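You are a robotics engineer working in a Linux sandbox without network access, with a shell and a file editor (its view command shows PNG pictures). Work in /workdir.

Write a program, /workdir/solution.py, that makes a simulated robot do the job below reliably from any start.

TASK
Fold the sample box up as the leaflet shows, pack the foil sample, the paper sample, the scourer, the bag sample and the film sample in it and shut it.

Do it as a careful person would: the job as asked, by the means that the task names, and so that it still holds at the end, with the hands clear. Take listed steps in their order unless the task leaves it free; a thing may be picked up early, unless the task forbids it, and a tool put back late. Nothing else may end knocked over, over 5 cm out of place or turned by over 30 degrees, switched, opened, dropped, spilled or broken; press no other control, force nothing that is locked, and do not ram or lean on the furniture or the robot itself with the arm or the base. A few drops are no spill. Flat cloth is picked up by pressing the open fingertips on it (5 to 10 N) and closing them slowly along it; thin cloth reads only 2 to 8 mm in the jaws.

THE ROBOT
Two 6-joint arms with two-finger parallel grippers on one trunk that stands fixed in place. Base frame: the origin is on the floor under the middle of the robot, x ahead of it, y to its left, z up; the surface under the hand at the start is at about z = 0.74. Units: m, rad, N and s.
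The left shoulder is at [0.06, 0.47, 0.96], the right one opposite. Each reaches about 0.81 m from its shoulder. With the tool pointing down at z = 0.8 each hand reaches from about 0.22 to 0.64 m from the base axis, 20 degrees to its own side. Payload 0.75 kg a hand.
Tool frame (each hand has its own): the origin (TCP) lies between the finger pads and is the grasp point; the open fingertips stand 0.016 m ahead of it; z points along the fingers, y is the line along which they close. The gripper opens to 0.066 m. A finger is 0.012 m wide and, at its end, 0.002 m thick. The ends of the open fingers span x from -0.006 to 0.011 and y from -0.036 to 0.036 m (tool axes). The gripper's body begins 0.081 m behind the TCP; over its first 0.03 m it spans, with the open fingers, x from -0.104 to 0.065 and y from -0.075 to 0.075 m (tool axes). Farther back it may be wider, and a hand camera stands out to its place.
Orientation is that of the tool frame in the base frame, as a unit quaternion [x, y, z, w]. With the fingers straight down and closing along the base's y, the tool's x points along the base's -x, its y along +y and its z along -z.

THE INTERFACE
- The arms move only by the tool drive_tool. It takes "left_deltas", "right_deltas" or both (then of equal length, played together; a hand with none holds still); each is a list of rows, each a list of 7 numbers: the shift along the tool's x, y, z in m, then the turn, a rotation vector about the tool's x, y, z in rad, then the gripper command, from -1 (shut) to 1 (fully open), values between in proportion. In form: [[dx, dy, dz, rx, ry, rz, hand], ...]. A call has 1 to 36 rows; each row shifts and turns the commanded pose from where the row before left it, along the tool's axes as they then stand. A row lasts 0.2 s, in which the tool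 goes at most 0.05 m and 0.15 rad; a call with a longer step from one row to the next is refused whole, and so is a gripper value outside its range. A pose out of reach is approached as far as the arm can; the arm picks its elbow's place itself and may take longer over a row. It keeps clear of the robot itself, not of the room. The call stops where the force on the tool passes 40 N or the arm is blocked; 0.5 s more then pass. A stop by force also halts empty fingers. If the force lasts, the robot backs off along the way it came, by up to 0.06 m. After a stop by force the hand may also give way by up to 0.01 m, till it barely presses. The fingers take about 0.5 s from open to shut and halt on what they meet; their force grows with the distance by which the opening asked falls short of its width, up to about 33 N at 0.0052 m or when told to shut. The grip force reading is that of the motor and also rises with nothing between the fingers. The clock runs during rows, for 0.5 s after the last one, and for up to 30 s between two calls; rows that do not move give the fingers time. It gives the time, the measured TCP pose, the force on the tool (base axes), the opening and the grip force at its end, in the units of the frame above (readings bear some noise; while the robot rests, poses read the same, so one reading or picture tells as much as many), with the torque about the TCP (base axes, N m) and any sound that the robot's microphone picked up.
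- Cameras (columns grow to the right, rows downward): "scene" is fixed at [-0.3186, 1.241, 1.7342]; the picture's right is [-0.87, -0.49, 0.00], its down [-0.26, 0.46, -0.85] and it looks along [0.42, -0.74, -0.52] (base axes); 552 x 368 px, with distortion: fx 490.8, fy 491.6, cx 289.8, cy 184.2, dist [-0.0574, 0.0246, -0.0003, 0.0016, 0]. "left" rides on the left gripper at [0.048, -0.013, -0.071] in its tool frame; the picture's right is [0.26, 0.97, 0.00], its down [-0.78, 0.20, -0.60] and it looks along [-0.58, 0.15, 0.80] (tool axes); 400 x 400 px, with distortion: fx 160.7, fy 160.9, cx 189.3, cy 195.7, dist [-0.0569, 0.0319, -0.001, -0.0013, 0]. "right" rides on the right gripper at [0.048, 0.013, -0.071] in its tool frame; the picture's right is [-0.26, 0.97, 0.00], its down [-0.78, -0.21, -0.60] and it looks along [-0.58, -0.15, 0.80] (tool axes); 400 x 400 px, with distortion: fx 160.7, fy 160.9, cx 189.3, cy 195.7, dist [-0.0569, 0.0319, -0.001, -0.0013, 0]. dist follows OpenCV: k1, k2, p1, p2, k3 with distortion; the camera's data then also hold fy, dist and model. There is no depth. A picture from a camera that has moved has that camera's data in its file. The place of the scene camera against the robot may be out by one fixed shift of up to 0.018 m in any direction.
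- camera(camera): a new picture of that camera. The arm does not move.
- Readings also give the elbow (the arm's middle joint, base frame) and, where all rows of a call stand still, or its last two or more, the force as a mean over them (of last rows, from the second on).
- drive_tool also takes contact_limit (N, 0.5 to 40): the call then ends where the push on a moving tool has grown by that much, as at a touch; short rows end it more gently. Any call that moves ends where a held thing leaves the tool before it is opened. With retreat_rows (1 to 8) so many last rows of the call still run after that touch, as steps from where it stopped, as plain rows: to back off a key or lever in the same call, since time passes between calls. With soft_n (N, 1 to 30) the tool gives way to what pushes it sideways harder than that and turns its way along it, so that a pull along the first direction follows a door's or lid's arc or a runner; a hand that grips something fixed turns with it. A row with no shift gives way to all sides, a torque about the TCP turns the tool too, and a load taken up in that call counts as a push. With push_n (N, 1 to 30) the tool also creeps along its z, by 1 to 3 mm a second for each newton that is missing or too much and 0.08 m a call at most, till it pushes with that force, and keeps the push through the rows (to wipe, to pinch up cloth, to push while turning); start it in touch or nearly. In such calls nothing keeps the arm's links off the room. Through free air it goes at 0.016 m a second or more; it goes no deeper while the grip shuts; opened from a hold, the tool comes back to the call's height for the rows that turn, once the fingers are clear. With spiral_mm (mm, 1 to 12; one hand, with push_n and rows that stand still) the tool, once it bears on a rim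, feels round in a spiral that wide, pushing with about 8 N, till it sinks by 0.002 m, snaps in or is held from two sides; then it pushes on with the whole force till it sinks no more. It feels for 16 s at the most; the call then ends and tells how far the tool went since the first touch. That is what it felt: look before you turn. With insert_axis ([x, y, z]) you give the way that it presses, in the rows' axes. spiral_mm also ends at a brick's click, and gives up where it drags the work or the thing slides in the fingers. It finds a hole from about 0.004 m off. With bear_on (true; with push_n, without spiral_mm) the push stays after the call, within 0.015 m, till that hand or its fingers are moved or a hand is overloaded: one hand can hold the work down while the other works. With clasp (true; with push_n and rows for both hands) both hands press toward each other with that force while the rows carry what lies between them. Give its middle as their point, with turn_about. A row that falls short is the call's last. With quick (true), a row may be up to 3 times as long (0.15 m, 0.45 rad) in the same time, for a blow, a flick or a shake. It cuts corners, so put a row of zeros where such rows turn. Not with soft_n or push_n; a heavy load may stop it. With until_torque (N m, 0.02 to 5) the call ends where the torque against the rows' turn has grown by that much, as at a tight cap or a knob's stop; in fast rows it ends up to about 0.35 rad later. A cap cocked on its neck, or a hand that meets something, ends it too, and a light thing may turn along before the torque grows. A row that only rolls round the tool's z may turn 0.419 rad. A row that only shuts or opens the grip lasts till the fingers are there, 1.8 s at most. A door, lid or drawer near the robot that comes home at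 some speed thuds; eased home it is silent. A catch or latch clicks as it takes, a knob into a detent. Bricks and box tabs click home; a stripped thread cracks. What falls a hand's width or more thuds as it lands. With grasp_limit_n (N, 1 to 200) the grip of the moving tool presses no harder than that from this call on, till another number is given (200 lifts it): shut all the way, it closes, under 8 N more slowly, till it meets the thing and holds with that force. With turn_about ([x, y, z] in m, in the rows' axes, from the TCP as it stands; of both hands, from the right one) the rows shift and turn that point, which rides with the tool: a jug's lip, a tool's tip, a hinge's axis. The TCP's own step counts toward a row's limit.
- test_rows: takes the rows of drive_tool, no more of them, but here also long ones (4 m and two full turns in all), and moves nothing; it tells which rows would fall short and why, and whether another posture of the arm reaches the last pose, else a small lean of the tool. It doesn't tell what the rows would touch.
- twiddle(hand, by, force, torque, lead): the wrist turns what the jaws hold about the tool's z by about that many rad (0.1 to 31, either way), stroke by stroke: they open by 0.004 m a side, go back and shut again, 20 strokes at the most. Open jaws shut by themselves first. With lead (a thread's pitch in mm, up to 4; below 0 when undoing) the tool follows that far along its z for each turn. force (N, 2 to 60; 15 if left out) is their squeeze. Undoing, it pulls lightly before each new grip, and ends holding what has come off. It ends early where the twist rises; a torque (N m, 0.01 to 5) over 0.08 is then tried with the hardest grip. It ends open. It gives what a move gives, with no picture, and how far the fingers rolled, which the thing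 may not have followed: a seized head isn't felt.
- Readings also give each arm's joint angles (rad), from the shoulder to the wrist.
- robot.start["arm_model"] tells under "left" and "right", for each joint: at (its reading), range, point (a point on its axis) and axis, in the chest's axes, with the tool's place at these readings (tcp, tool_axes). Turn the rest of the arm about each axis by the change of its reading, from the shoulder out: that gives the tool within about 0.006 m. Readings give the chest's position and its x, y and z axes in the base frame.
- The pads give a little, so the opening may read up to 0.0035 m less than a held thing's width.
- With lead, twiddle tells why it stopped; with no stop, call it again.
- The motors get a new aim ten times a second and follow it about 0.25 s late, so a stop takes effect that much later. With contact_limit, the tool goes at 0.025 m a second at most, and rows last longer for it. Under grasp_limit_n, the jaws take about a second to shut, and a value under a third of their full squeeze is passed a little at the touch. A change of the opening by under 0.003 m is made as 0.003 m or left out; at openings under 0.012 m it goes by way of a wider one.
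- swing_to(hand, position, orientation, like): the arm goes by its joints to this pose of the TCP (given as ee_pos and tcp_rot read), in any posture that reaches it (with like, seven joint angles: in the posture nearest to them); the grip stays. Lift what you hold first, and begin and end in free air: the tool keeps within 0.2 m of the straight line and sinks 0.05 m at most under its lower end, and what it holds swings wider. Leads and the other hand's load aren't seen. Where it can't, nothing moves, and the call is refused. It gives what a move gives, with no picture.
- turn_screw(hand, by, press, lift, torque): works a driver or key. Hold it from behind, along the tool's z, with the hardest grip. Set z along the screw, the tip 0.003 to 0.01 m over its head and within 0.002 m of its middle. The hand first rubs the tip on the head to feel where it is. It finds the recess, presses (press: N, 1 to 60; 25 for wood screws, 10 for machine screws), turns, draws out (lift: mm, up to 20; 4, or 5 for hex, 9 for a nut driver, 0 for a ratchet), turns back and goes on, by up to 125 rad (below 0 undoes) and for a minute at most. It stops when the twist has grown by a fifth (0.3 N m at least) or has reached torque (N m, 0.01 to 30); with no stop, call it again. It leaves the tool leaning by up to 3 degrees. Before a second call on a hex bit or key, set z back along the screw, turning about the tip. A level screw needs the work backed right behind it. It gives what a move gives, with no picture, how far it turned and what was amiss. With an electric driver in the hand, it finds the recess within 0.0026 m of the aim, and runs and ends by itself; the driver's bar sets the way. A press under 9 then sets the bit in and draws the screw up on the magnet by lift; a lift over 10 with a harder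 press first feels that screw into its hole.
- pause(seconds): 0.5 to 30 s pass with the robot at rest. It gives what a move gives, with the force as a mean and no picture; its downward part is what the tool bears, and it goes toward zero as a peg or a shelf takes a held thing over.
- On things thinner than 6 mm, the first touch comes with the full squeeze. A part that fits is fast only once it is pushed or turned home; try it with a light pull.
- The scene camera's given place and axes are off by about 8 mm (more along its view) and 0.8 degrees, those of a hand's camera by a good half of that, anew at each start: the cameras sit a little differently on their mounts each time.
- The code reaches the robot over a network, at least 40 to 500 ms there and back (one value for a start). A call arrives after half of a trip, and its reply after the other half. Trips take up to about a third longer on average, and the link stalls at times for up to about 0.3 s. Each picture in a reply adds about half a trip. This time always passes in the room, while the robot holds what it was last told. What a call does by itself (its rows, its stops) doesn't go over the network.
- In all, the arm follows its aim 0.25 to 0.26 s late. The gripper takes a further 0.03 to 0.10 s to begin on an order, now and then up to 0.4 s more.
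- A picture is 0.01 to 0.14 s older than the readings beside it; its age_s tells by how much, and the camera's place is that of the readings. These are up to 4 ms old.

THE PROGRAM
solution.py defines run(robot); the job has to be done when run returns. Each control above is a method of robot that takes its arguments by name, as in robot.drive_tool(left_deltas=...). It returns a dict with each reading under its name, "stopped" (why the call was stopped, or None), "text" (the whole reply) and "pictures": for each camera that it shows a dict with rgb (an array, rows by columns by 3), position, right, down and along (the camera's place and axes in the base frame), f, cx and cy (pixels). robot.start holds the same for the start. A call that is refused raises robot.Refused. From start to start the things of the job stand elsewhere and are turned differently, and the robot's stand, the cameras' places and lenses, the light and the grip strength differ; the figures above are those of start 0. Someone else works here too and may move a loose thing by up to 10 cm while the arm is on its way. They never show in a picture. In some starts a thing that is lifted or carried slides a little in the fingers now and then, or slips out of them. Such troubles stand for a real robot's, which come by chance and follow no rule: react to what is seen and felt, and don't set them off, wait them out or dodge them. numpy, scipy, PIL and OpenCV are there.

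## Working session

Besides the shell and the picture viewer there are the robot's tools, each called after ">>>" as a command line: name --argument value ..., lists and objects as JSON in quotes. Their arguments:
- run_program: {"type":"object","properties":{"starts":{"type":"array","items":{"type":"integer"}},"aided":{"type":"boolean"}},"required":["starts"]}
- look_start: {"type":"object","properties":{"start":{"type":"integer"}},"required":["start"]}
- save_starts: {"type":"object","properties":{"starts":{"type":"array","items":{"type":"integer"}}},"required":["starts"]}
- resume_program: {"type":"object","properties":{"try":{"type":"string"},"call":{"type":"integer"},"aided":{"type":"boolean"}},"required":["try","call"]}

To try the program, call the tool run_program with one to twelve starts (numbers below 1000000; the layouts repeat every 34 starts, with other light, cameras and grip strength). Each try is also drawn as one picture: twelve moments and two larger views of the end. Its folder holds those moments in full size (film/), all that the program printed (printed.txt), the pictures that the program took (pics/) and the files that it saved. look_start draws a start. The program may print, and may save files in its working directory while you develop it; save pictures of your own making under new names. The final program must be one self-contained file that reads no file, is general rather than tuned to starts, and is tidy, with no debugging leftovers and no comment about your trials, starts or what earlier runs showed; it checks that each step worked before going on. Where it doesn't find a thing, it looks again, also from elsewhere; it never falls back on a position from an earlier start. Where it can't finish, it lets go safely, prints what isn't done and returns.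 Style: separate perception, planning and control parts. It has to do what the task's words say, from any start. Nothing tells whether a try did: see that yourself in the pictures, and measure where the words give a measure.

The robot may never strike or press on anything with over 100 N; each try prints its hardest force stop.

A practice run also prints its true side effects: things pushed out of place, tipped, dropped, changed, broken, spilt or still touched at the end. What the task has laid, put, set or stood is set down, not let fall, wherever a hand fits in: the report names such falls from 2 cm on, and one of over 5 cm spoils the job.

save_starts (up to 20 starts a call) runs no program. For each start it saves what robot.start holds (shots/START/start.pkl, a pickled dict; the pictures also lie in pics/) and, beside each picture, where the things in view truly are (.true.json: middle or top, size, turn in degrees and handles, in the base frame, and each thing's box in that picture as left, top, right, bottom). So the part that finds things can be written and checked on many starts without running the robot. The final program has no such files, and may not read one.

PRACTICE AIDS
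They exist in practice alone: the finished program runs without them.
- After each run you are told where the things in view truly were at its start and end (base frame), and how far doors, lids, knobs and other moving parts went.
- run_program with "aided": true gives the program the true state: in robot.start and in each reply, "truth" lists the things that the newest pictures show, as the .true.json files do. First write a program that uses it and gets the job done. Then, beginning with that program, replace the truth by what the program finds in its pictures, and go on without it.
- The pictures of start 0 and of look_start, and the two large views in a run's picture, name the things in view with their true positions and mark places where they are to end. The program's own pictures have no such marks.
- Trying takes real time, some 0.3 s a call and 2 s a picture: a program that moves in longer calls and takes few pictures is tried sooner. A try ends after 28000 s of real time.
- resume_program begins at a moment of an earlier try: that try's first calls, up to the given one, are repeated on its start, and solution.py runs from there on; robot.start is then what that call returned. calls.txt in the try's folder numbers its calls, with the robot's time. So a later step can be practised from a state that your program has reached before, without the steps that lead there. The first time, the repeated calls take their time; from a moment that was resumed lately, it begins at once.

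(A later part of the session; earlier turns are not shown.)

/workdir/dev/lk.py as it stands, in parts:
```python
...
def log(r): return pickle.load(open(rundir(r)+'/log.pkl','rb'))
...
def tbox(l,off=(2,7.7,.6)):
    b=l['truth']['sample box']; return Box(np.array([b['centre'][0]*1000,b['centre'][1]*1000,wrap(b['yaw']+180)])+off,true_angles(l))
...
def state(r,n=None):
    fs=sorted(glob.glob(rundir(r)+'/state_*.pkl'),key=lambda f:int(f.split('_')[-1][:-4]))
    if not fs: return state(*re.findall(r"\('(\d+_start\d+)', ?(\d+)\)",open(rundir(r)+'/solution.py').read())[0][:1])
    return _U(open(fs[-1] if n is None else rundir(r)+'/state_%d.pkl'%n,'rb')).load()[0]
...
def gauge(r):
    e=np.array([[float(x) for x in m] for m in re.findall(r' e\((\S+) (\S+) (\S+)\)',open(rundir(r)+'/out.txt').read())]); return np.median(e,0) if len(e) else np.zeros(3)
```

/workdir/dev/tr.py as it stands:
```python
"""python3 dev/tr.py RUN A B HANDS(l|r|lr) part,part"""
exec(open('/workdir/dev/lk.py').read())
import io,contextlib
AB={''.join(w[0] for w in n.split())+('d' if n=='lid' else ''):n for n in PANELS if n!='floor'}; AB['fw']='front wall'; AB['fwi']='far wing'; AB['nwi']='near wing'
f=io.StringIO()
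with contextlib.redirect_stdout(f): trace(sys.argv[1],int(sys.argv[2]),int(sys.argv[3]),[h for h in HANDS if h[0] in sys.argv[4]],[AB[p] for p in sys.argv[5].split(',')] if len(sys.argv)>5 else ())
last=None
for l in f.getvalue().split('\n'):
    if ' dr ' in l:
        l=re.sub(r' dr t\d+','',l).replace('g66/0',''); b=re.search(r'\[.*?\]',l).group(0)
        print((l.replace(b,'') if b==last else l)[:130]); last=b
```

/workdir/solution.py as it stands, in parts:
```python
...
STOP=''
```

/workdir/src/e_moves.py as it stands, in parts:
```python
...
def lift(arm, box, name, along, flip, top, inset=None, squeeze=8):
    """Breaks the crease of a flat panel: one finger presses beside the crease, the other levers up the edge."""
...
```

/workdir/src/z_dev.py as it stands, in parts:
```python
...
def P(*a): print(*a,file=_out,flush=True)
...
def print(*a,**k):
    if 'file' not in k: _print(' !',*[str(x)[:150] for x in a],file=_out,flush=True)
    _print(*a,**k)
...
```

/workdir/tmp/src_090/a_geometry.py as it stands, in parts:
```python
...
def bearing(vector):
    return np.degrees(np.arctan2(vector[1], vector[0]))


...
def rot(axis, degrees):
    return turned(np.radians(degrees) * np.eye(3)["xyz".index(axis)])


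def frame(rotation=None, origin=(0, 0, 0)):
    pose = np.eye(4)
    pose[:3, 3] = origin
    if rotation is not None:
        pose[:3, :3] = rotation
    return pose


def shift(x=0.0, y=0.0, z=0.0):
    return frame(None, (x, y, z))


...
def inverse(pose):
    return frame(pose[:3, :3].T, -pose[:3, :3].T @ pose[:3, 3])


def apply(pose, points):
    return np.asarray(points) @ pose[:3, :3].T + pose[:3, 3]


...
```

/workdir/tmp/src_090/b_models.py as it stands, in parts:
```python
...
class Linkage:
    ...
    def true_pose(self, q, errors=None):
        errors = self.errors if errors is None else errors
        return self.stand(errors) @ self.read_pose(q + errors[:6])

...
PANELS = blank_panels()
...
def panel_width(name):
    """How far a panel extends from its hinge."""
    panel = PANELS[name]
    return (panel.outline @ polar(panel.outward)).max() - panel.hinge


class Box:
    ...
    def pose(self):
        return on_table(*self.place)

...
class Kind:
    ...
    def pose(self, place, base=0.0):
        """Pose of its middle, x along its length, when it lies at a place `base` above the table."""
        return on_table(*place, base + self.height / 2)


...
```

```bash
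cd /workdir; python3 - <<'P'
exec(open('/workdir/dev/lk.py').read())
G=log('093_start37')
T=G[-1][4]
for k,v in T.items(): print(k,{a:b for a,b in v.items() if a not in('name','box','n')})
for n,c,k,rep,T in G:
    if n in(358,369,373): print(n,rep['text'][:400]); print({a:b for a,b in k.items() if 'deltas' not in a})
P
ls runs/093_start37; cat tmp/hs.py; cat tmp/hs3.py
```

```text
sample box {'centre': [0.423, 0.015, 0.741], 'size': [0.218, 0.178, 0.003], 'yaw': 173.0, 'tilt': 0, 'foot_top_z': [0.74, 0.743]}
foil sample {'centre': [0.38, 0.371, 0.751], 'size': [0.14, 0.034, 0.022], 'yaw': 0.0, 'tilt': 0, 'foot_top_z': [0.74, 0.762]}
inside {'top': [0.422, 0.013, 0.743], 'size': [0.191, 0.141], 'yaw': 173.0}
paper sample {'centre': [0.468, 0.295, 0.751], 'size': [0.14, 0.034, 0.022], 'yaw': 180.0, 'tilt': 0, 'foot_top_z': [0.74, 0.762]}
scourer {'centre': [0.477, -0.569, 0.751], 'size': [0.07, 0.042, 0.022], 'yaw': 58.0, 'tilt': 0, 'foot_top_z': [0.74, 0.762]}
bag sample {'centre': [0.275, -0.479, 0.753], 'size': [0.135, 0.026, 0.026], 'yaw': -17.0, 'tilt': 75, 'foot_top_z': [0.737, 0.769]}
film sample {'centre': [0.516, -0.475, 0.753], 'size': [0.135, 0.026, 0.026], 'yaw': -4.0, 'tilt': 90, 'foot_top_z': [0.74, 0.766]}
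lid flap {'centre': [0.388, -0.284, 0.845], 'handles': [[0.387, -0.288, 0.86]], 'moves': 'turns', 'axis': [-0.99, 0.12, 0.0], 'pivot': [0.388, -0.28, 0.822], 'now': 55.4, 'shut_open': [90.0, 0.0]}
lid {'centre': [0.397, -0.203, 0.789], 'moves': 'turns', 'axis': [-0.99, 0.12, 0.0], 'pivot': [0.406, -0.126, 0.757], 'now': 6.4, 'shut_open': [90.0, 0.0]}
left lid wing {'centre': [0.501, -0.21, 0.811], 'handles': [[0.501, -0.215, 0.832]], 'moves': 'turns', 'axis': [-0.11, -0.92, 0.39], 'pivot': [0.501, -0.215, 0.789], 'now': 90.2, 'shut_open': [90.0, 0.0]}
front wall {'centre': [0.433, 0.104, 0.769], 'moves': 'turns', 'axis': [0.99, -0.12, 0.0], 'pivot': [0.433, 0.104, 0.742], 'now': 89.8, 'shut_open': [90.0, 0.0]}
wall top {'centre': [0.433, 0.1, 0.798], 'moves': 'turns', 'axis': [0.99, -0.12, 0.0], 'pivot': [0.433, 0.104, 0.797], 'now': 72.3, 'shut_open': [90.0, 0.0]}
inner wall {'centre': [0.432, 0.097, 0.772], 'handles': [[0.432, 0.096, 0.752]], 'moves': 'turns', 'axis': [0.99, -0.12, 0.0], 'pivot': [0.432, 0.097, 0.799], 'now': 106.6, 'shut_open': [90.0, 0.0]}
left front ear {'centre': [0.513, 0.091, 0.77], 'handles': [[0.49, 0.094, 0.76]], 'moves': 'turns', 'axis': [0.03, 0.0, 1.0], 'pivot': [0.542, 0.087, 0.77], 'now': 89.9, 'shut_open': [90.0, 0.0]}
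right lid wing {'centre': [0.294, -0.186, 0.811], 'handles': [[0.293, -0.191, 0.832]], 'moves': 'turns', 'axis': [0.11, 0.92, -0.39], 'pivot': [0.293, -0.191, 0.789], 'now': 90.2, 'shut_open': [90.0, 0.0]}
right front ear {'centre': [0.353, 0.11, 0.77], 'handles': [[0.376, 0.107, 0.766]], 'moves': 'turns', 'axis': [0.02, 0.0, -1.0], 'pivot': [0.324, 0.113, 0.77], 'now': 89.6, 'shut_open': [90.0, 0.0]}
back wall {'centre': [0.409, -0.1, 0.749], 'moves': 'turns', 'axis': [-0.99, 0.12, 0.0], 'pivot': [0.412, -0.073, 0.741], 'now': 16.3, 'shut_open': [90.0, 0.0]}
left back ear {'centre': [0.492, -0.081, 0.77], 'handles': [[0.47, -0.08, 0.76]], 'moves': 'turns', 'axis': [-0.03, 0.0, -1.0], 'pivot': [0.522, -0.083, 0.77], 'now': 86.3, 'shut_open': [90.0, 0.0]}
right side {'centre': [0.314, 0.028, 0.769], 'moves': 'turns', 'axis': [0.12, 0.99, 0.0], 'pivot': [0.314, 0.028, 0.741], 'now': 88.8, 'shut_open': [90.0, 0.0]}
right back ear {'centre': [0.333, -0.059, 0.77], 'handles': [[0.356, -0.061, 0.766]], 'moves': 'turns', 'axis': [-0.02, 0.0, 1.0], 'pivot': [0.304, -0.057, 0.77], 'now': 92.9, 'shut_open': [90.0, 0.0]}
left side {'centre': [0.532, 0.002, 0.769], 'moves': 'turns', 'axis': [-0.12, -0.99, 0.0], 'pivot': [0.531, 0.002, 0.741], 'now': 88.3, 'shut_open': [90.0, 0.0]}
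leaflet {'centre': [0.753, -0.117, 0.873], 'size': [0.42, 0.193, 0.265], 'yaw': -100.0, 'tilt': 0, 'foot_top_z': [0.74, 1.005]}
guide bar {'centre': [0.539, 0.569, 0.751], 'size': [0.22, 0.02, 0.022], 'yaw': 0.0, 'tilt': 0, 'foot_top_z': [0.74, 0.762]}
358 time: 687.9
left_ee_pos: [0.4915, 0.089, 0.7765]
left_tcp_rot: [0.062, 0.973, -0.22, -0.015]
left_ft_force: [2.4, -2.0, -0.3]
left_ft_torque: [0.08, -0.11, -0.03]
left_finger_gap: 0.0332
left_grasp_force: 2.9
left_joint angles: [0.588, 0.89, 0.0, 1.189, 0.506, 0.922, 0.178]
left_elbow: [0.285, 0.3201, 1.103]
right_ee_pos: [0.4169, -0.0461, 0.7583]
right_tcp_rot: [0.735, 0.633, 0.165, -0.177]
right
{}
369 time: 709.6
left_ee_pos: [0.4931, 0.0879, 0.7768]
left_tcp_rot: [0.066, 0.998, 0.008, 0.002]
left_ft_force: [-11.8, 10.2, -0.4]
left_mean force: [-5.8, 5.48, 1.22]
left_ft_torque: [-0.29, -0.2, 0.04]
left_finger_gap: 0.0103
left_grasp_force: 5.0
left_joint angles: [0.728, 1.052, 0.0, 0.791, -0.016, 1.306, 0.599]
left_elbow: [0.2761, 0.277, 1.0571]
right_ee_pos: [0.3739, 0.1059, 0.8248]
right_tcp_r
{}
373 time: 716.5
left_ee_pos: [0.4935, 0.0889, 0.7766]
left_tcp_rot: [0.066, 0.998, 0.01, 0.001]
left_ft_force: [-9.0, 8.2, 0.3]
left_mean force: [-9.59, 8.82, 0.3]
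left_ft_torque: [-0.29, -0.21, 0.01]
left_finger_gap: 0.0095
left_grasp_force: 3.7
left_joint angles: [0.728, 1.052, 0.0, 0.791, -0.017, 1.309, 0.599]
left_elbow: [0.277, 0.2769, 1.0572]
right_ee_pos: [0.3742, 0.1054, 0.8227]
right_tcp_rot:
{}
calls.txt
film
film.png
log.pkl
looks.pkl
out.txt
pics
printed.txt
solution.py
state_110.pkl
state_146.pkl
state_189.pkl
state_207.pkl
state_241.pkl
state_306.pkl
state_349.pkl
state_382.pkl
state_42.pkl
state_471.pkl
state_491.pkl
state_53.pkl
state_95.pkl
LIB=1
exec(open('/workdir/dev/dry2.py').read())
T=truth0(8)
def trial(hand,hold,fn,place,angles={}):
    m=Mock(8); job=m.job=Job(m); job.step,job.step_k='x',0; job.box=Box(place,angles)
    try:
        arm=job.helped(job.arms[hand],hold); m.least=999; fn(arm,job.box)
    except Trouble as e: return -99,str(e)
    o=job.other(arm); 
    return round(m.least),round(o.stretch(o.goal)),round(o.room(o.aimed),2),round(o.aimed[4],2),[(k[2],round(v,2)) for k,v in m.notes.items() if 'apart' not in k[2]]
if __name__=='__main__':
  A={'near side':86,'near front ear':-25,'near back ear':-25,'far side':86,'far front ear':85,'far back ear':85}
  for h in [Hold((45,-30),85,30,0,20,44),Hold((50,-45),85,28,0,20,40),Hold((55,-40),85,32,0,20,40),Hold((55,-45),80,36,0,20,30),Hold((60,-40),85,32,0,20,10),Hold((55,-45),100,32,0,20,30),Hold((55,-45),100,32,180,20,30)]:
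    print(h[:],trial('left',h,lambda a,b:twist_ear(a,b,'near front ear'),MAIN_STATION,A),trial('left',h,lambda a,b:overfold(a,b,'near side',-50,-1,163,10),MAIN_STATION,{**A,'near side':16}))
  for h in [LID_HOLD,Hold((-40,-120),-80,36,90,20,2),Hold((-40,-120),-80,36,-90,20,2),Hold((-50,-120),-70,40,90,20,2),Hold((-30,-110),-80,36,90,20,2)]:
    print(h[:],trial('right',h,lambda a,b:lift(a,b,'far wing',-245,-1,33),MAIN_STATION),trial('right',h,lambda a,b:overfold(a,b,'far wing',-245,1,175),MAIN_STATION,{'far wing':16}),trial('right',h,lambda a,b:overfold(a,b,'near wing',245,-1,175),MAIN_STATION,{'near wing':16}),trial('right',h,lambda a,b:lift(a,b,'near wing',245,-1,33),MAIN_STATION))
exec(open('/workdir/tmp/hs2.py').read())
def paths(hand,fn,place,angles):
    m=Mock(8); job=m.job=Job(m); job.step,job.step_k='x',0; job.box=Box(place,angles); a=job.alone(job.arms[hand]); rec=[]
    def chk(h,free=False):
        if not free: rec.append(spheres(m.L[h],m.q[h],m.r[h+'_finger_gap']*1000))
    m.chk=chk; fn(a,job.box); rec=rec[::2]
    return np.vstack([r[0] for r in rec]),np.concatenate([r[1] for r in rec])
from scipy.spatial.distance import cdist
def search(hand,fns,place,angles,xs,ys,azs,leans,spins,gap,top=5,pref=None):
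    PR=[paths(hand,f,place,{**angles,**a}) for f,a in fns]; P=np.vstack([p for p,r in PR]); r=np.concatenate([r for p,r in PR])
    L=Linkage('left' if hand=='right' else 'right'); out=[]
    for x,y,az,lean,spin in itertools.product(xs,ys,azs,leans,spins):
        h=Hold((x,y),az,lean,spin,20,gap); R=aim(az,lean,spin); Tt=fingertip_at(Box(place).pose,(x,y,CARD),R,lowest_edge(R)); q=L.joints_for(Tt); q2=L.joints_for(shift(z=107)@Tt)
        if q is None or q2 is None or L.stretch(Tt)>548 or q[4]<.3 or min(L.room(q),L.room(q2))<.17: continue
        bc=boxclear(h,place,angles); bc=99 if bc is None else bc
        if bc<5: continue
        Q,t=spheres(L,q,gap); ap=(cdist(P,Q)-r[:,None]-t).min()
        out.append((min(ap,36)+min(bc,10)-(np.hypot(x-pref[0],y-pref[1])/6 if pref else 0),h[:4],round(ap),bc,round(L.stretch(Tt))))
    for o in sorted(out)[::-1][:top]: print('  ',*o[1:])
```

```bash
cd /workdir; python3 dev/tr.py 093_start37 468 492 lr wt,iw,bw,ld | cut -c1-140; python3 dev/tr.py 093_start40 470 492 l wt,iw,bw,ld | cut -c1-140; cat dev/dry2.py
```

```text
473 [427 17 -5.3]  l(-2 -119 4)g3/0 F(-15 21 10) r(-39 -355 218) F(-9 -5 -5) 80 99 0 0 
474 [426 17 -5.3]  l(-5 -117 100)g3/0 F(-3 3 -8) r(-37 -354 219) F(-7 -4 -4) 80 99 -0 0 
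476   l(2 -14 6)g3/0 F(-6 6 5) r(-36 -354 219) F(-4 -2 -1) 80 99 -0 0 
477 [426 18 -5.3]  l(2 -15 5)g3/0 F(17 -17 14) r(-36 -355 219) F(-5 -2 -2) 80 99 0 0 
479   l(1 -15 5)g3/0 F(13 -13 15) r(-105 -188 59)g45/0 F(4 4 5) 80 99 0 0 
480 [425 18 -5.3]  l(2 -14 5)g3/0 F(11 -12 15) r(-103 -189 37)g35/0 F(3 2 6) 80 99 0 0 
481   l(3 -14 6)g3/0 F(10 -11 16) r(-104 -190 18)g35/0 F(-1 1 5) 80 99 0 -0 
482   l(1 -14 5)g3/0 F(9 -10 15) r(-105 -189 13)g2/14 F(2 0 8) 80 99 0 -0 
483 [425 19 -5.3]  l(2 -15 6)g3/0 F(7 -6 17) r(-105 -171 58)g2/13 F(-10 -15 -6) 76 103 22 10 
484 [424 20 -5.3]  l(2 -15 5)g3/0 F(2 -3 18) r(-105 -124 94)g2/13 F(-14 -29 0) 72 107 54 12 
485   l(2 -15 6)g3/0 F(2 -2 17) r(-105 -174 53)g2/14 F(7 18 -6) 72 107 18 10 
486   l(2 -15 5)g3/0 F(2 -2 18) r(-105 -174 53)g36/0 F(-1 -0 0) 72 107 16 6 
487   l(2 -15 5)g3/0 F(2 -3 18) r(-104 -147 129)g36/0 F(-2 -2 -9) 72 107 16 6 
473 [425 11 -1.5]  l(-5 -121 4)g3/0 F(-14 21 8) 86 93 -0 -0 
474 [424 11 -1.5]  l(-9 -119 101)g3/0 F(-2 4 -8) 86 93 -0 -0 
476 [425 11 -1.5]  l(-1 -9 6)g3/0 F(-12 12 9) 86 93 0 -0 
477 [425 10 -1.5]  l(-1 -9 6)g3/0 F(6 -6 16) 86 93 0 -0 
479   l(-1 -10 5)g3/0 F(5 -6 17) 86 93 0 -0 
480   l(-1 -10 5)g3/0 F(4 -6 16) 86 93 0 -0 
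481   l(-1 -10 5)g3/0 F(5 -6 17) 86 93 0 -0 
482 [425 11 -1.5]  l(-1 -9 5)g3/0 F(5 -6 16) 86 93 0 0 
483   l(-1 -10 6)g3/0 F(2 -4 18) 81 98 0 4 
484   l(-1 -10 6)g3/0 F(3 -2 18) 81 98 63 -2 
485   l(-1 -10 6)g3/0 F(1 -2 18) 81 98 63 4 
486   l(-1 -10 6)g3/0 F(3 -3 18) 81 98 63 4 
487   l(-1 -10 6)g3/0 F(3 -2 18) 81 98 18 4 
"""dry run of src on a kinematic mock: python3 dev/dry2.py LAYOUT... [-v]"""
exec(open('/workdir/dev/lib.py').read())
V='-v' in sys.argv
def spheres(L,q,gap,arm=True):
    S=[]
    for k in (1,-1):
        y=gap/2
        S+=[(4,k*(y+2),11,5.5),(4,k*(y+4),0,8),(3,k*(y+7),-14,12),(3,k*(y+10),-30,17)]+[(x,k*(y+12),z,17) for x in (-10,14) for z in (-48,-66)]
    S+=[(x,y,-88,16) for x in (-12,12) for y in np.linspace(-62,62,7)]
    S+=[(55,0,-82,24),(33,0,-90,20),(-70,0,-108,28),(-95,0,-120,30),(-45,0,-100,22),(-12,0,-125,36),(-12,0,-160,36),(0,0,-200,40)]
    S=np.array(S,float); T,J,_=L.chain(q); P=apply(T,S[:,:3]); r=S[:,3]
    P=np.vstack([P]+[J[3]+(J[2]-J[3])*t for t in np.linspace(.1,1,8)]); r=np.r_[r,[36]*8]
    return P,r
def caller():
    f=sys._getframe(); names=[]
    while f:
        names.append(f.f_code.co_name); f=f.f_back
    skip={'caller','chk','put','drive_tool','swing_to','call','drive','move_together','move','follow','stay','descend','action','until','<lambda>','<module>','main','note','<listcomp>','<genexpr>'}
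    return '<'.join([n for n in names if n not in skip][:4])
class Mock:
    class Refused(Exception): pass
    def __init__(s,n):
        st=pickle.load(open(f'/workdir/shots/{n}/start.pkl','rb')); s.start=st; s.r=dict(st); s.L={h:Linkage(h) for h in HANDS}
        s.q={h:np.delete(np.array(st[h+'_joint angles']),2) for h in HANDS}
        s.cmd={h:frame(Rotation.from_quat(st[h+'_tcp_rot']).as_matrix(),np.array(st[h+'_ee_pos'])*1000) for h in HANDS}; s.t=0; s.n=0; s.notes={}; s.job=None; s.hold={h:0 for h in HANDS}
    def note(s,what,val):
        k=(s.job.step,caller(),what); s.notes[k]=min(s.notes.get(k,1e9),val)
    def put(s,h):
        q=s.L[h].joints_for(s.cmd[h],s.q[h])
        if q is None: s.note('REACH '+h,0); return
        s.q[h]=q; s.r[h+'_joint angles']=np.insert(q,2,0); s.r[h+'_ee_pos']=s.cmd[h][:3,3]/1000; s.r[h+'_tcp_rot']=Rotation.from_matrix(s.cmd[h][:3,:3]).as_quat(); s.chk(h)
        if s.L[h].room(q)<0.1: s.note('limit '+h+str(np.minimum(q-Linkage.LIMITS[0],Linkage.LIMITS[1]-q).argmin()),s.L[h].room(q))
        if s.L[h].stretch(s.cmd[h])>584: s.note('stretch '+h,-s.L[h].stretch(s.cmd[h]))
    def chk(s,h,free=False):
        (P,r),(Q,t)=[spheres(s.L[k],s.q[k],s.r[k+'_finger_gap']*1000) for k in HANDS]; d=(np.linalg.norm(P[:,None]-Q,axis=2)-r[:,None]-t).min()
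        s.least=min(getattr(s,'least',999),d)
        if d<(40 if free else 22): s.note('apart '+h,d)
        j=s.job; G=apply(s.L[h].read_pose(s.q[h]),gripper_points(round(s.r[h+'_finger_gap']*1000)))
        if 1:
            d=clearances(G,FURNITURE[1:]+[LEAFLET,wall_obstacle(find_wall(0))]).min()
            if d<5: s.note('furn '+h,d)
            if j.step_k>1 and not any(w in caller() for w in ('pick_up','set_down')):
                d=clearances(G,j.sample_obstacles(getattr(j,'kind',None))).min()
                if d<(25 if free else 10): s.note('sample '+h,d)
            if free or 'glide' in caller():
                d=clearances(G,box_obstacles(j.box)+FURNITURE[:1]).min()
                if d<18: s.note('box '+h,d)
    def rep(s): s.n+=1; return {**s.r,'stopped':None,'text':'heard: click','time':s.t}
    def drive_tool(s,left_deltas=None,right_deltas=None,**k):
        for i in range(len(left_deltas or right_deltas)):
          for h,rows in (('left',left_deltas),('right',right_deltas)):
            if rows:
                r=rows[i]; assert np.linalg.norm(r[:3])<=.05 and np.linalg.norm(r[3:6])<=.15 and len(rows)<=36
                q0=s.q[h]; s.cmd[h]=s.cmd[h]@frame(turned(r[3:6]),np.array(r[:3])*1000); s.put(h)
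                if np.abs(s.q[h]-q0).max()>0.45: s.note('jump '+h,-np.abs(s.q[h]-q0).max())
                g=(r[6]+1)*.033; c=caller(); s.r[h+'_grasp_force']=5
                if 'pick_up' in c and g<.001: s.hold[h]=s.job.kind.width/1000
                if g>.001: s.hold[h]=0
                s.r[h+'_finger_gap']=max(g,s.hold[h]) if 'lift' not in c and 'twist' not in c else .062 if 'lift' in c else max(g,.003)
        s.t+=0.5+0.2*len(left_deltas or right_deltas); return s.rep()
    def swing_to(s,hand,position,orientation,like=None):
        s.cmd[hand]=frame(Rotation.from_quat(orientation).as_matrix(),np.array(position)*1000); q0,q1=s.q[hand],np.delete(np.array(like),2)
        a,b=s.L[hand].read_pose(q0)[:3,3],s.cmd[hand][:3,3]
        for u in np.linspace(0,1,int(np.abs(q1-q0).max()/.12)+3)[1:]:
            s.q[hand]=q0+(q1-q0)*u; s.chk(hand,True); p=s.L[hand].read_pose(s.q[hand])[:3,3]
            if p[2]<min(a[2],b[2])-40: s.note('sink '+hand,p[2]-min(a[2],b[2]))
            off=np.linalg.norm(p-a-(b-a)*np.clip((p-a)@(b-a)/((b-a)@(b-a)+1e-9),0,1))
            if off>170: s.note('wide '+hand,-off)
        s.put(hand); s.t+=1+np.abs(q1-q0).max(); return s.rep()
    def camera(s,camera): s.t+=.5; return s.rep()
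    def pause(s,seconds): return s.rep()
exec(open('/workdir/dev/fake.py').read())
def main(n):
    global T
    T=truth0(n); T['n']=n; m=Mock(n); job=m.job=Job(m); t0=time.time(); ev=job.events=[]
    T.setdefault('scourer',dict(centre=[.43,-.5,.75],yaw=30))
    try:
        for k,(name,step) in enumerate(job.steps()):
            job.step,job.step_k=name,k; step()
    except Trouble as e: ev.append('FAILED %s: %s'%(name,e))
    print(n,'t%.0f calls %d cpu %.0f'%(m.t,m.n,time.time()-t0),*ev); return m.notes
allnotes={}
for n in [] if 'LIB' in globals() else [int(a) for a in sys.argv[1:] if a.isdigit()] or range(34):
    for k,v in main(n).items(): allnotes.setdefault(k,[]).append((v,n))
for k,v in allnotes.items(): print(k[0][:26],'|',k[1],'|',k[2],'%.2f'%min(v)[0] if abs(min(v)[0])<3 else '%.0f'%min(v)[0],[n for _,n in sorted(v)][:4],len(v))
```

```bash
cd /workdir; python3 dev/tr.py 093_start44 238 252 lr ns,nfe | cut -c1-140; echo; python3 dev/tr.py 093_start40 434 448 lr nwi | cut -c1-140; echo;  python3 dev/tr.py 093_start37 241 248 lr ns,nfe,fbe | cut -c1-140; cat tmp/hs2.py
```

```text
240 [427 29 -3.0]  l(-84 297 214) F(11 -4 -1) r(27 -24 13)g40/0 F(-10 -11 11) 17 0 
241 [427 28 -3.0]  l(-84 298 214) F(10 -4 -1) r(23 -24 6)g40/0 F(2 5 15) 17 0 
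243   l(-146 48 30) F(2 -4 6) r(22 -24 6)g39/0 F(6 8 18) 17 0 
244   l(-142 48 7) F(-2 1 6) r(22 -24 6)g39/0 F(5 7 17) 17 0 
245 [431 26 -4.0]  l(-116 48 28) F(-17 15 3) r(22 -25 5)g40/0 F(5 5 16) 39 0 
246 [437 23 -5.0]  l(-56 47 38) F(-17 12 2) r(19 -25 5)g40/0 F(6 2 18) 121 0 
247   l(-48 47 30) F(-13 10 16) r(19 -24 5)g40/0 F(4 3 18) 138 -6 
248   l(-46 47 28) F(4 -4 19) r(19 -24 5)g40/0 F(4 2 18) 143 -17 
249   l(-50 48 24) F(3 -2 21) r(19 -24 5)g40/0 F(4 2 18) 144 -21 
250   l(-52 47 23) F(4 -5 21) r(19 -24 5)g40/0 F(5 2 17) 144 -22 
251   l(-105 48 97) F(-1 2 -10) r(19 -25 5)g40/0 F(4 1 20) 81 -7 

437 [430 10 -6.5]  l(-3 -122 5)g3/0 F(-14 19 8) r(-34 -348 220) F(-7 -3 -4) 19 
438 [430 9 -6.5]  l(-3 -120 3)g1/0 F(10 -15 15) r(-34 -347 220) F(-6 -4 -3) 19 
440 [430 10 -6.5]  l(-3 -121 3)g1/0 F(-3 2 17) r(-131 -245 31) F(2 2 6) 19 
441   l(-4 -121 3)g1/0 F(-2 1 18) r(-130 -244 17) F(1 1 6) 19 
442 [428 13 -4.5]  l(-2 -120 3)g1/0 F(4 -2 19) r(-108 -245 26) F(-13 -2 -9) 35 
443 [427 19 0.5]  l(-5 -121 3)g1/0 F(7 -1 19) r(-69 -245 33) F(-15 -5 8) 99 
444   l(-5 -121 3)g1/0 F(6 -1 19) r(-65 -247 13) F(-12 -5 15) 135 
445   l(-5 -121 3)g1/0 F(5 -1 20) r(-63 -247 12) F(-9 -8 17) 148 
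446   l(-5 -121 3)g1/0 F(5 0 21) r(-115 -241 97) F(-1 -1 -9) 75 

243 [421 24 -4.3]  l(-136 121 61)g49/0 F(2 -4 5) r(28 -24 5)g40/0 F(2 2 17) 88 -36 81 
244   l(-136 120 41)g40/0 F(3 -4 6) r(28 -24 5)g40/0 F(2 1 17) 88 -36 81 
245 [417 25 -2.3]  l(-124 127 39)g4/33 F(4 2 4) r(30 -25 5)g40/0 F(2 2 19) 82 -13 80 
246 [422 19 -3.3]  l(-68 84 39)g13/33 F(3 -4 3) r(30 -24 6)g40/0 F(2 2 2) 94 94 80 stopped in row 25 (left hand): the arm was bloc
247   l(-67 82 41)g27/0 F(-5 7 0) r(30 -24 6)g40/0 F(1 0 0) 90 91 80 
248   l(-69 81 142)g27/0 F(-2 2 -8) r(30 -24 6)g40/0 F(-0 0 0) 86 51 80 
__name__='x'
exec(open('/workdir/tmp/hs.py').read())
def boxclear(hold,place,angles):
    b=Box(place,angles); r=aim(hold.azimuth,hold.lean,hold.spin); Tt=fingertip_at(b.pose,(*hold.spot,CARD),r,lowest_edge(r))
    G=gripper_points(hold.gap); G=np.vstack([G,(G[:96]+G[12:108])/2][:1]); P=apply(Tt,G); P=P[P[:,2]>TABLE+14]
    obs=[Obstacle(pose,(*p.outline.min(0),0),(*p.outline.max(0),CARD)) for pose,(n,p) in zip(b.frames(),PANELS.items()) if pose[2,2]<0.8]
    return round(clearances(P,obs).min()) if obs else None
def S(*names,**k): return {**{n:85 for n in names},**k}
FAR=['far side','far front ear','far back ear']; NEAR=[n.replace('far','near') for n in FAR]
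if 0:
  A={**S(*FAR),'near side':86,'near front ear':-25,'near back ear':-25}
  for h in [Hold((45,-30),85,30,0,20,44),Hold((50,-45),85,28,0,20,40),Hold((55,-30),85,30,0,20,30),Hold((45,-30),85,30,180,20,30),Hold((45,-30),90,28,180,20,44),Hold((55,-25),80,34,0,20,30)]:
    print(h[:],boxclear(h,MAIN_STATION,{**A,'far back ear':95}),trial('left',h,lambda a,b:twist_ear(a,b,'near front ear'),MAIN_STATION,A)[:2],trial('left',h,lambda a,b:overfold(a,b,'near side',-50,-1,163,10),MAIN_STATION,{**A,'near side':16})[:2])
  A={**S(*FAR),**S(*NEAR),'near back ear':-25}
  for h in [SIDE_PLANS['near'].back_hold,Hold((50,30),-85,28,0,14,40),Hold((45,30),-85,28,180,14,40)]:
    print('nb',h[:],boxclear(h,MAIN_STATION,{**A,'far front ear':90}),trial('right',h,lambda a,b:twist_ear(a,b,'near back ear'),MAIN_STATION,A))
  A={**S(*FAR),**S(*NEAR)}
  print('front',boxclear(FRONT_HOLD,MAIN_STATION,A))
  A.update({'front wall':90,'wall top':90,'inner wall':90})
  print('lid',boxclear(Hold((-30,-115),-80,36,90,20,2),MAIN_STATION,A),boxclear(LID_HOLD,MAIN_STATION,A),[boxclear(h,MAIN_STATION,A) for h in FLOOR_HOLDS.values()])
  for e,h in FLOOR_HOLDS.items(): print(e,trial('right',h,lambda a,b:push_ear(a,b,e+' back ear'),MAIN_STATION,A))
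```

```bash
cd /workdir; sed -n '/^def twist_ear/,/^def [a-z_]*ear/p' tmp/src_090/e_moves.py; grep -n "SIDE_PLANS = " -A3 tmp/src_090/f_job.py; python3 - <<'P'
exec(open('/workdir/dev/lk.py').read())
for r in ('093_start37','093_start40','093_start44','093_start34','093_start47'):
    job=state(r); off=gauge(r)
    G=log(r)
    for i,(n,c,k,rep,T) in enumerate(G):
        if c=='drive_tool' and k.get('grasp_limit_n')==30 and len(k.get('left_deltas',k.get('right_deltas')))==4:
            h='left' if 'left_deltas' in k else 'right'; s=''
            for n,c,k,rep,T in G[i-1:i+3]:
                box=tbox(dict(truth=T),off); q=np.delete(np.array(rep[h+'_joint angles']),2); P=inverse(box.pose)@job.arms[h].true_pose(q); p=apply(P,[4,0,16])
                e='far' if p[0]>0 else 'near'; ear=e+(' front ear' if h=='left' else ' back ear')
                s+=' | (%.0f %.0f %.0f) r%.0f g%.0f s%.0f e%.0f'%(*p,bearing(P[:2,0]),rep[h+'_finger_gap']*1000,box.angles[e+' side'],box.angles[ear])+' STOP'*bool(rep['stopped'])
            print(r[-2:],n,ear[:7],s)
P
```

```text
def twist_ear(arm, box, name, top=162):
    """Pinches an ear from above and turns it far inward, so that it springs back to square."""
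    now, depth = box.angles[name], 39
    outward = depth * cos(box.angles[PANELS[name].parent]) * np.sign(ear_root(name)) * [1, 0, 0]

    def at(angle, z, flip, offset=0):
        along = ear_direction(name, max(angle, -5))
        x, fingers = flip * (cos(12) * along + sin(12) * UP), sin(12) * along - cos(12) * UP
        point = ear_root(name) + offset + 42 * ear_direction(name, angle) + z * UP
        return fingertip_at(box.pose, point, np.array([x, np.cross(fingers, x), fingers]).T)

    def room(flip):
        postures = [arm.joints_for(at(angle, depth, flip)) for angle in np.linspace(now, top, 20)]
        if any(q is None for q in postures):
            return -1
        return Linkage.LIMITS[1, 5] - np.abs(np.unwrap([q[5] for q in postures])).max()

    def turn(first, last):
        angles = np.linspace(first, last, int(abs(last - first) / 7.5) + 2)[1:]
        arm.move(*(at(angle, depth, flip) for angle in angles), turn=0.14)

    flip = max((1, -1), key=room)
    arm.swing(above(arm, at(now, 62, flip, outward), 38))
    arm.opening = 40
    arm.descend(at(now, 62, flip, outward), at(now, depth, flip, outward))
    arm.stay(gap=0, wait=3, grasp_limit_n=30)
    for first, last in ((now, 120), (120, top)):
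        turn(first, last)
        arm.correct(0.5)
    turn(top, 90)
    arm.relax()
    arm.stay(gap=30, wait=2)
    arm.move(at(90, 100, flip))


def push_ear(arm, box, name, top=160):
31:SIDE_PLANS = {
32-    "far": SidePlan(FAR_STATION, 1, 62, 39, 55, -20, Hold((-32, -47), 90, 27, 0, 20, 50), Hold((-30, 45), -90, 33, 0, 14, 50)),
33-    "near": SidePlan(MAIN_STATION, -1, -55, 36, -50, 10, Hold((30, -30), 80, 28, 180, 20, 40), Hold((30, 30), -85, 30, 180, 14, 40))}
34-FRONT_HOLD = Hold((0, -55), 90, 28, 180, 20, 4)
37 152 far fro  | (135 118 40) r84 g39 s90 e-38 | (129 122 38) r85 g6 s82 e-18 | (88 53 40) r-124 g2 s90 e146 | (71 92 41) r170 g2 s90 e81
37 177 far bac  | (137 -119 38) r-84 g40 s87 e-34 | (129 -125 36) r-85 g6 s80 e-18 | (86 -53 38) r125 g2 s90 e145 | (69 -93 38) r-170 g2 s90 e80
37 247 near fr  | (-136 120 41) r-85 g40 s88 e-36 | (-124 127 39) r-86 g4 s82 e-13 | (-68 84 39) r139 g13 s94 e94 STOP | (-67 82 41) r138 g27 s90 e91
37 270 near fr  | (-73 115 39) r-138 g40 s86 e51 | (-74 118 37) r-139 g2 s88 e49 | (-83 50 39) r125 g2 s84 e142 | (-62 96 40) r-170 g2 s87 e80
37 294 near ba  | (-141 -117 39) r85 g40 s88 e-35 | (-125 -130 37) r88 g5 s76 e-9 | (-85 -46 41) r-124 g2 s87 e146 | (-64 -91 41) r171 g2 s89 e81
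40 154 far fro  | (135 120 40) r85 g39 s86 e-36 | (128 123 39) r85 g5 s81 e-18 | (84 51 41) r-125 g2 s90 e144 | (67 92 41) r171 g2 s90 e80
40 178 far bac  | (134 -120 38) r-85 g39 s86 e-31 | (129 -123 38) r-85 g6 s79 e-19 | (87 -55 41) r125 g2 s91 e145 | (71 -92 39) r-170 g2 s91 e80
40 248 near fr  | (-134 121 41) r-85 g39 s85 e-34 | (-124 125 40) r-85 g4 s82 e-13 | (-65 82 39) r141 g13 s94 e94 STOP | (-64 79 41) r139 g27 s90 e92
40 271 near fr  | (-82 114 40) r-141 g40 s82 e51 | (-81 112 39) r-141 g2 s83 e51 | (-87 50 38) r125 g2 s85 e143 | (-68 92 37) r-171 g2 s88 e80
40 295 near ba  | (-140 -124 38) r86 g40 s85 e-34 | (-128 -129 37) r86 g5 s78 e-12 | (-83 -49 42) r-124 g2 s88 e145 | (-63 -93 40) r172 g2 s91 e81
44 154 far fro  | (136 118 39) r84 g39 s88 e-36 | (129 122 37) r84 g5 s82 e-20 | (88 51 39) r-126 g2 s90 e144 | (72 91 39) r170 g2 s90 e80
44 178 far bac  | (130 -120 37) r-85 g40 s89 e-35 | (126 -124 35) r-85 g5 s83 e-16 | (88 -56 37) r126 g2 s90 e144 | (74 -93 37) r-168 g2 s90 e79
44 261 near fr  | (-86 125 38) r-108 g39 s81 e-7 | (-87 126 35) r-108 g0 s81 e-7 | (-87 125 34) r-108 g14 s81 e-7 | (-87 125 131) r-109 g14 s81 e-7
44 283 near fr  | (-120 127 37) r-86 g40 s81 e-7 | (-116 127 36) r-85 g3 s83 e-6 | (-85 48 39) r125 g2 s88 e145 | (-65 91 39) r-170 g2 s89 e80
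44 307 near ba  | (-111 -127 39) r102 g40 s82 e-7 | (-105 -127 38) r101 g2 s87 e8 | (-85 -52 39) r-125 g2 s88 e145 | (-67 -94 39) r170 g2 s89 e79
34 143 far fro  | (134 118 38) r85 g39 s89 e-37 | (128 123 37) r85 g5 s82 e-16 | (89 53 38) r-125 g2 s91 e145 | (73 92 38) r170 g2 s90 e80
34 167 far bac  | (131 -122 35) r-86 g40 s89 e-35 | (115 -126 33) r-87 g2 s87 e-3 | (87 -53 34) r127 g2 s90 e143 | (72 -93 35) r-170 g2 s90 e80
34 263 near fr  | (-136 120 39) r-85 g39 s87 e-37 | (-122 128 39) r-86 g5 s82 e-14 | (-82 52 39) r124 g2 s92 e146 | (-63 91 38) r-172 g2 s92 e83
34 289 near ba  | (-139 -121 38) r-94 g40 s86 e-36 | (-128 -129 38) r-93 g5 s75 e-11 | (-82 -47 42) r55 g2 s88 e145 | (-62 -90 42) r-9 g2 s90 e83
47 174 far fro  | (133 119 40) r85 g42 s86 e-34 | (126 123 39) r85 g5 s82 e-17 | (88 54 41) r-125 g2 s90 e146 | (72 91 40) r170 g2 s90 e81
47 198 far bac  | (134 -118 37) r-84 g39 s87 e-34 | (127 -122 36) r-84 g5 s81 e-17 | (87 -55 38) r125 g2 s91 e145 | (70 -93 38) r-170 g2 s91 e80
47 279 near fr  | (-138 118 39) r-85 g39 s86 e-36 | (-130 124 39) r-85 g6 s82 e-22 | (-82 53 39) r125 g2 s93 e145 | (-66 91 39) r-172 g2 s92 e83
47 303 near ba  | (-138 -123 39) r-94 g40 s86 e-36 | (-127 -131 37) r-93 g5 s76 e-12 | (-85 -48 42) r55 g2 s87 e144 | (-63 -92 42) r-9 g2 s88 e83
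```

```bash
cd /workdir; cat > dev/lift.py <<'P'
"""python3 dev/lift.py RUN A B hand panel flip"""
exec(open('/workdir/dev/lk.py').read())
r=sys.argv[1]; job=state(r); off=gauge(r); h=sys.argv[4]; name=sys.argv[5]; flip=int(sys.argv[6]); p=PANELS[name]
for n,c,k,rep,T in log(r):
    if int(sys.argv[2])<=n<=int(sys.argv[3]) and c=='drive_tool' and h+'_deltas' in k:
        box=tbox(dict(truth=T),off); gap=rep[h+'_finger_gap']*1000; base=box.pose@frame(rot('z',p.outward))@shift(p.hinge+panel_width(name))
        P=inverse(base)@job.arms[h].true_pose(np.delete(np.array(rep[h+'_joint angles']),2))
        B,A=[apply(P,[4,s*flip*(gap+1)/2,16]) for s in (1,-1)]
        print(n,'out(%.1f %.1f) in(%.1f %.1f) t%.1f g%.1f/%.0f F(%.0f %.0f %.0f)'%(*B[::2],*A[::2],bearing((B-A)[::2]),gap,rep[h+'_grasp_force'],*rep[h+'_ft_force']),'a%.0f'%box.angles[name],np.round(box.place),'STOP'*bool(rep['stopped']))
P
python3 dev/lift.py 093_start34 378 432 right "near wing" -1; echo; python3 dev/lift.py 093_start37 382 400 right "near wing" -1
```

```text
381 out(4.6 19.6) in(-61.5 26.6) t-6.1 g65.5/0 F(2 3 6) a0 [430.  17.  -6.] 
382 out(3.3 7.9) in(-62.8 15.1) t-6.2 g65.5/0 F(-5 -6 6) a0 [430.  17.  -6.] 
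383 out(2.6 1.0) in(-63.5 8.1) t-6.1 g65.5/0 F(-7 -7 7) a0 [430.  17.  -6.] 
384 out(-1.0 1.1) in(-67.2 7.9) t-5.8 g65.5/0 F(-8 -7 4) a0 [430.  17.  -6.] 
385 out(-3.3 1.9) in(-69.5 8.7) t-5.9 g65.5/0 F(-8 -9 4) a0 [430.  17.  -6.] 
386 out(-1.7 -0.9) in(-68.2 2.6) t-3.1 g65.5/0 F(-9 -6 18) a0 [430.  17.  -6.] 
387 out(-3.9 -0.5) in(-66.8 2.0) t-2.3 g61.9/5 F(-10 -6 16) a1 [430.  17.  -6.] 
388 out(-13.5 15.4) in(-64.5 2.2) t14.5 g51.7/0 F(-9 -5 10) a0 [430.  16.  -6.] 
389 out(-5.3 49.1) in(-70.0 31.8) t15.0 g65.9/0 F(1 0 -10) a0 [430.  16.  -6.] 
390 out(-1.0 90.5) in(-67.9 89.9) t0.5 g65.9/0 F(10 10 -4) a0 [430.  16.  -6.] 
396 out(6.3 20.7) in(-60.2 27.8) t-6.1 g65.9/0 F(3 2 6) a0 [430.  16.  -6.] 
397 out(4.3 8.6) in(-62.3 15.7) t-6.1 g65.9/0 F(1 3 7) a0 [430.  16.  -6.] 
398 out(5.8 -0.3) in(-60.8 6.4) t-5.7 g65.9/0 F(-2 -4 7) a0 [430.  16.  -6.] 
399 out(0.8 0.6) in(-65.7 7.3) t-5.8 g65.9/0 F(-9 -9 4) a0 [430.  16.  -6.] 
400 out(-1.8 0.7) in(-68.4 7.5) t-5.9 g65.9/0 F(-8 -9 3) a0 [430.  16.  -6.] 
401 out(-1.5 -0.8) in(-68.3 2.9) t-3.2 g65.9/0 F(-9 -8 20) a0 [430.  16.  -6.] 
402 out(-1.7 -0.7) in(-64.0 1.8) t-2.3 g61.4/7 F(-10 -6 19) a0 [430.  16.  -6.] 
403 out(-14.1 15.3) in(-64.6 2.7) t14.0 g51.1/0 F(-9 -3 12) a0 [429.  16.  -6.] 
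404 out(-4.2 46.4) in(-68.9 28.5) t15.4 g66.1/0 F(-3 -1 -10) a0 [429.  16.  -6.] 
405 out(-1.3 89.4) in(-68.4 88.7) t0.6 g66.1/0 F(10 9 -2) a0 [429.  16.  -6.] 
411 out(5.3 21.0) in(-61.4 28.2) t-6.1 g66.1/0 F(2 -0 7) a0 [429.  16.  -6.] 
412 out(6.9 7.0) in(-59.8 14.0) t-6.0 g66.1/0 F(-5 -6 7) a0 [429.  16.  -6.] 
413 out(3.8 0.8) in(-62.9 7.8) t-6.0 g66.1/0 F(-6 -6 6) a0 [429.  16.  -6.] 
414 out(-0.6 0.2) in(-67.4 7.3) t-6.0 g66.1/0 F(-8 -9 4) a0 [429.  16.  -6.] 
415 out(-0.6 -0.9) in(-67.6 2.8) t-3.1 g66.1/0 F(-9 -5 18) a0 [429.  16.  -6.] 
416 out(-2.2 -1.0) in(-64.9 1.7) t-2.5 g61.7/4 F(-10 -6 18) a0 [428.  16.  -6.] 
417 out(-13.4 15.3) in(-63.9 2.4) t14.3 g51.1/0 F(-10 -5 10) a0 [428.  16.  -6.] 
418 out(-5.2 46.7) in(-69.4 29.4) t15.0 g65.5/0 F(-1 -1 -10) a0 [427.  15.  -6.] 
419 out(-3.5 90.5) in(-70.0 90.1) t0.3 g65.5/0 F(11 10 -4) a0 [427.  15.  -6.] 
425 out(7.2 21.8) in(-59.0 28.6) t-5.9 g65.5/0 F(4 2 6) a0 [427.  15.  -6.] 
426 out(5.7 6.8) in(-60.5 13.7) t-6.0 g65.5/0 F(-5 -4 6) a0 [427.  15.  -6.] 
427 out(5.4 0.5) in(-60.7 7.7) t-6.2 g65.5/0 F(3 3 6) a0 [427.  15.  -6.] 
428 out(0.5 0.1) in(-65.6 7.3) t-6.2 g65.5/0 F(-8 -8 4) a0 [427.  15.  -6.] 
429 out(-0.1 -1.0) in(-66.4 2.8) t-3.3 g65.5/0 F(-7 -6 17) a0 [427.  15.  -6.] 
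430 out(-1.3 -1.0) in(-62.1 1.8) t-2.7 g59.9/12 F(-9 -7 16) a0 [427.  15.  -6.] 
431 out(-9.8 14.8) in(-61.0 2.0) t14.1 g51.8/0 F(-9 -4 12) a0 [427.  15.  -6.] 
432 out(-3.3 46.9) in(-68.2 29.7) t14.9 g66.1/0 F(-1 -1 -10) a0 [426.  15.  -6.] 

385 out(5.6 21.3) in(-60.9 28.2) t-5.9 g65.9/0 F(2 3 5) a0 [430.  10.  -6.] 
386 out(4.3 8.1) in(-62.3 15.1) t-6.0 g65.9/0 F(2 4 6) a0 [430.  10.  -6.] 
387 out(4.9 -0.5) in(-61.6 6.6) t-6.1 g65.9/0 F(2 0 12) a0 [430.  10.  -6.] 
388 out(2.3 -0.3) in(-64.2 6.4) t-5.7 g65.9/0 F(-10 -6 8) a0 [430.  10.  -6.] 
389 out(-0.8 -0.5) in(-67.4 6.2) t-5.7 g65.9/0 F(-15 -9 9) a0 [430.  10.  -6.] 
390 out(-1.9 -0.2) in(-68.6 3.9) t-3.5 g65.9/0 F(-8 -8 20) a0 [430.  11.  -6.] 
391 out(-2.8 -0.3) in(-64.2 2.5) t-2.7 g60.5/6 F(-11 -6 21) a1 [430.  11.  -6.] 
392 out(-5.7 17.3) in(-64.0 2.7) t14.1 g59.1/6 F(-15 -6 17) a22 [430.  11.  -6.] 
393 out(-13.1 30.3) in(-63.8 2.8) t28.5 g56.7/5 F(-14 -4 16) a41 [430.  11.  -6.] 
394 out(-16.4 32.7) in(-64.7 2.7) t31.8 g55.9/5 F(-15 -5 17) a45 [430.  11.  -6.] 
395 out(-4.9 63.9) in(-60.9 27.4) t33.1 g65.9/0 F(2 3 -8) a19 [431.  11.  -5.] 
396 out(4.7 89.1) in(-62.2 88.9) t0.1 g65.9/0 F(10 9 -4) a19 [431.  11.  -5.] 
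```

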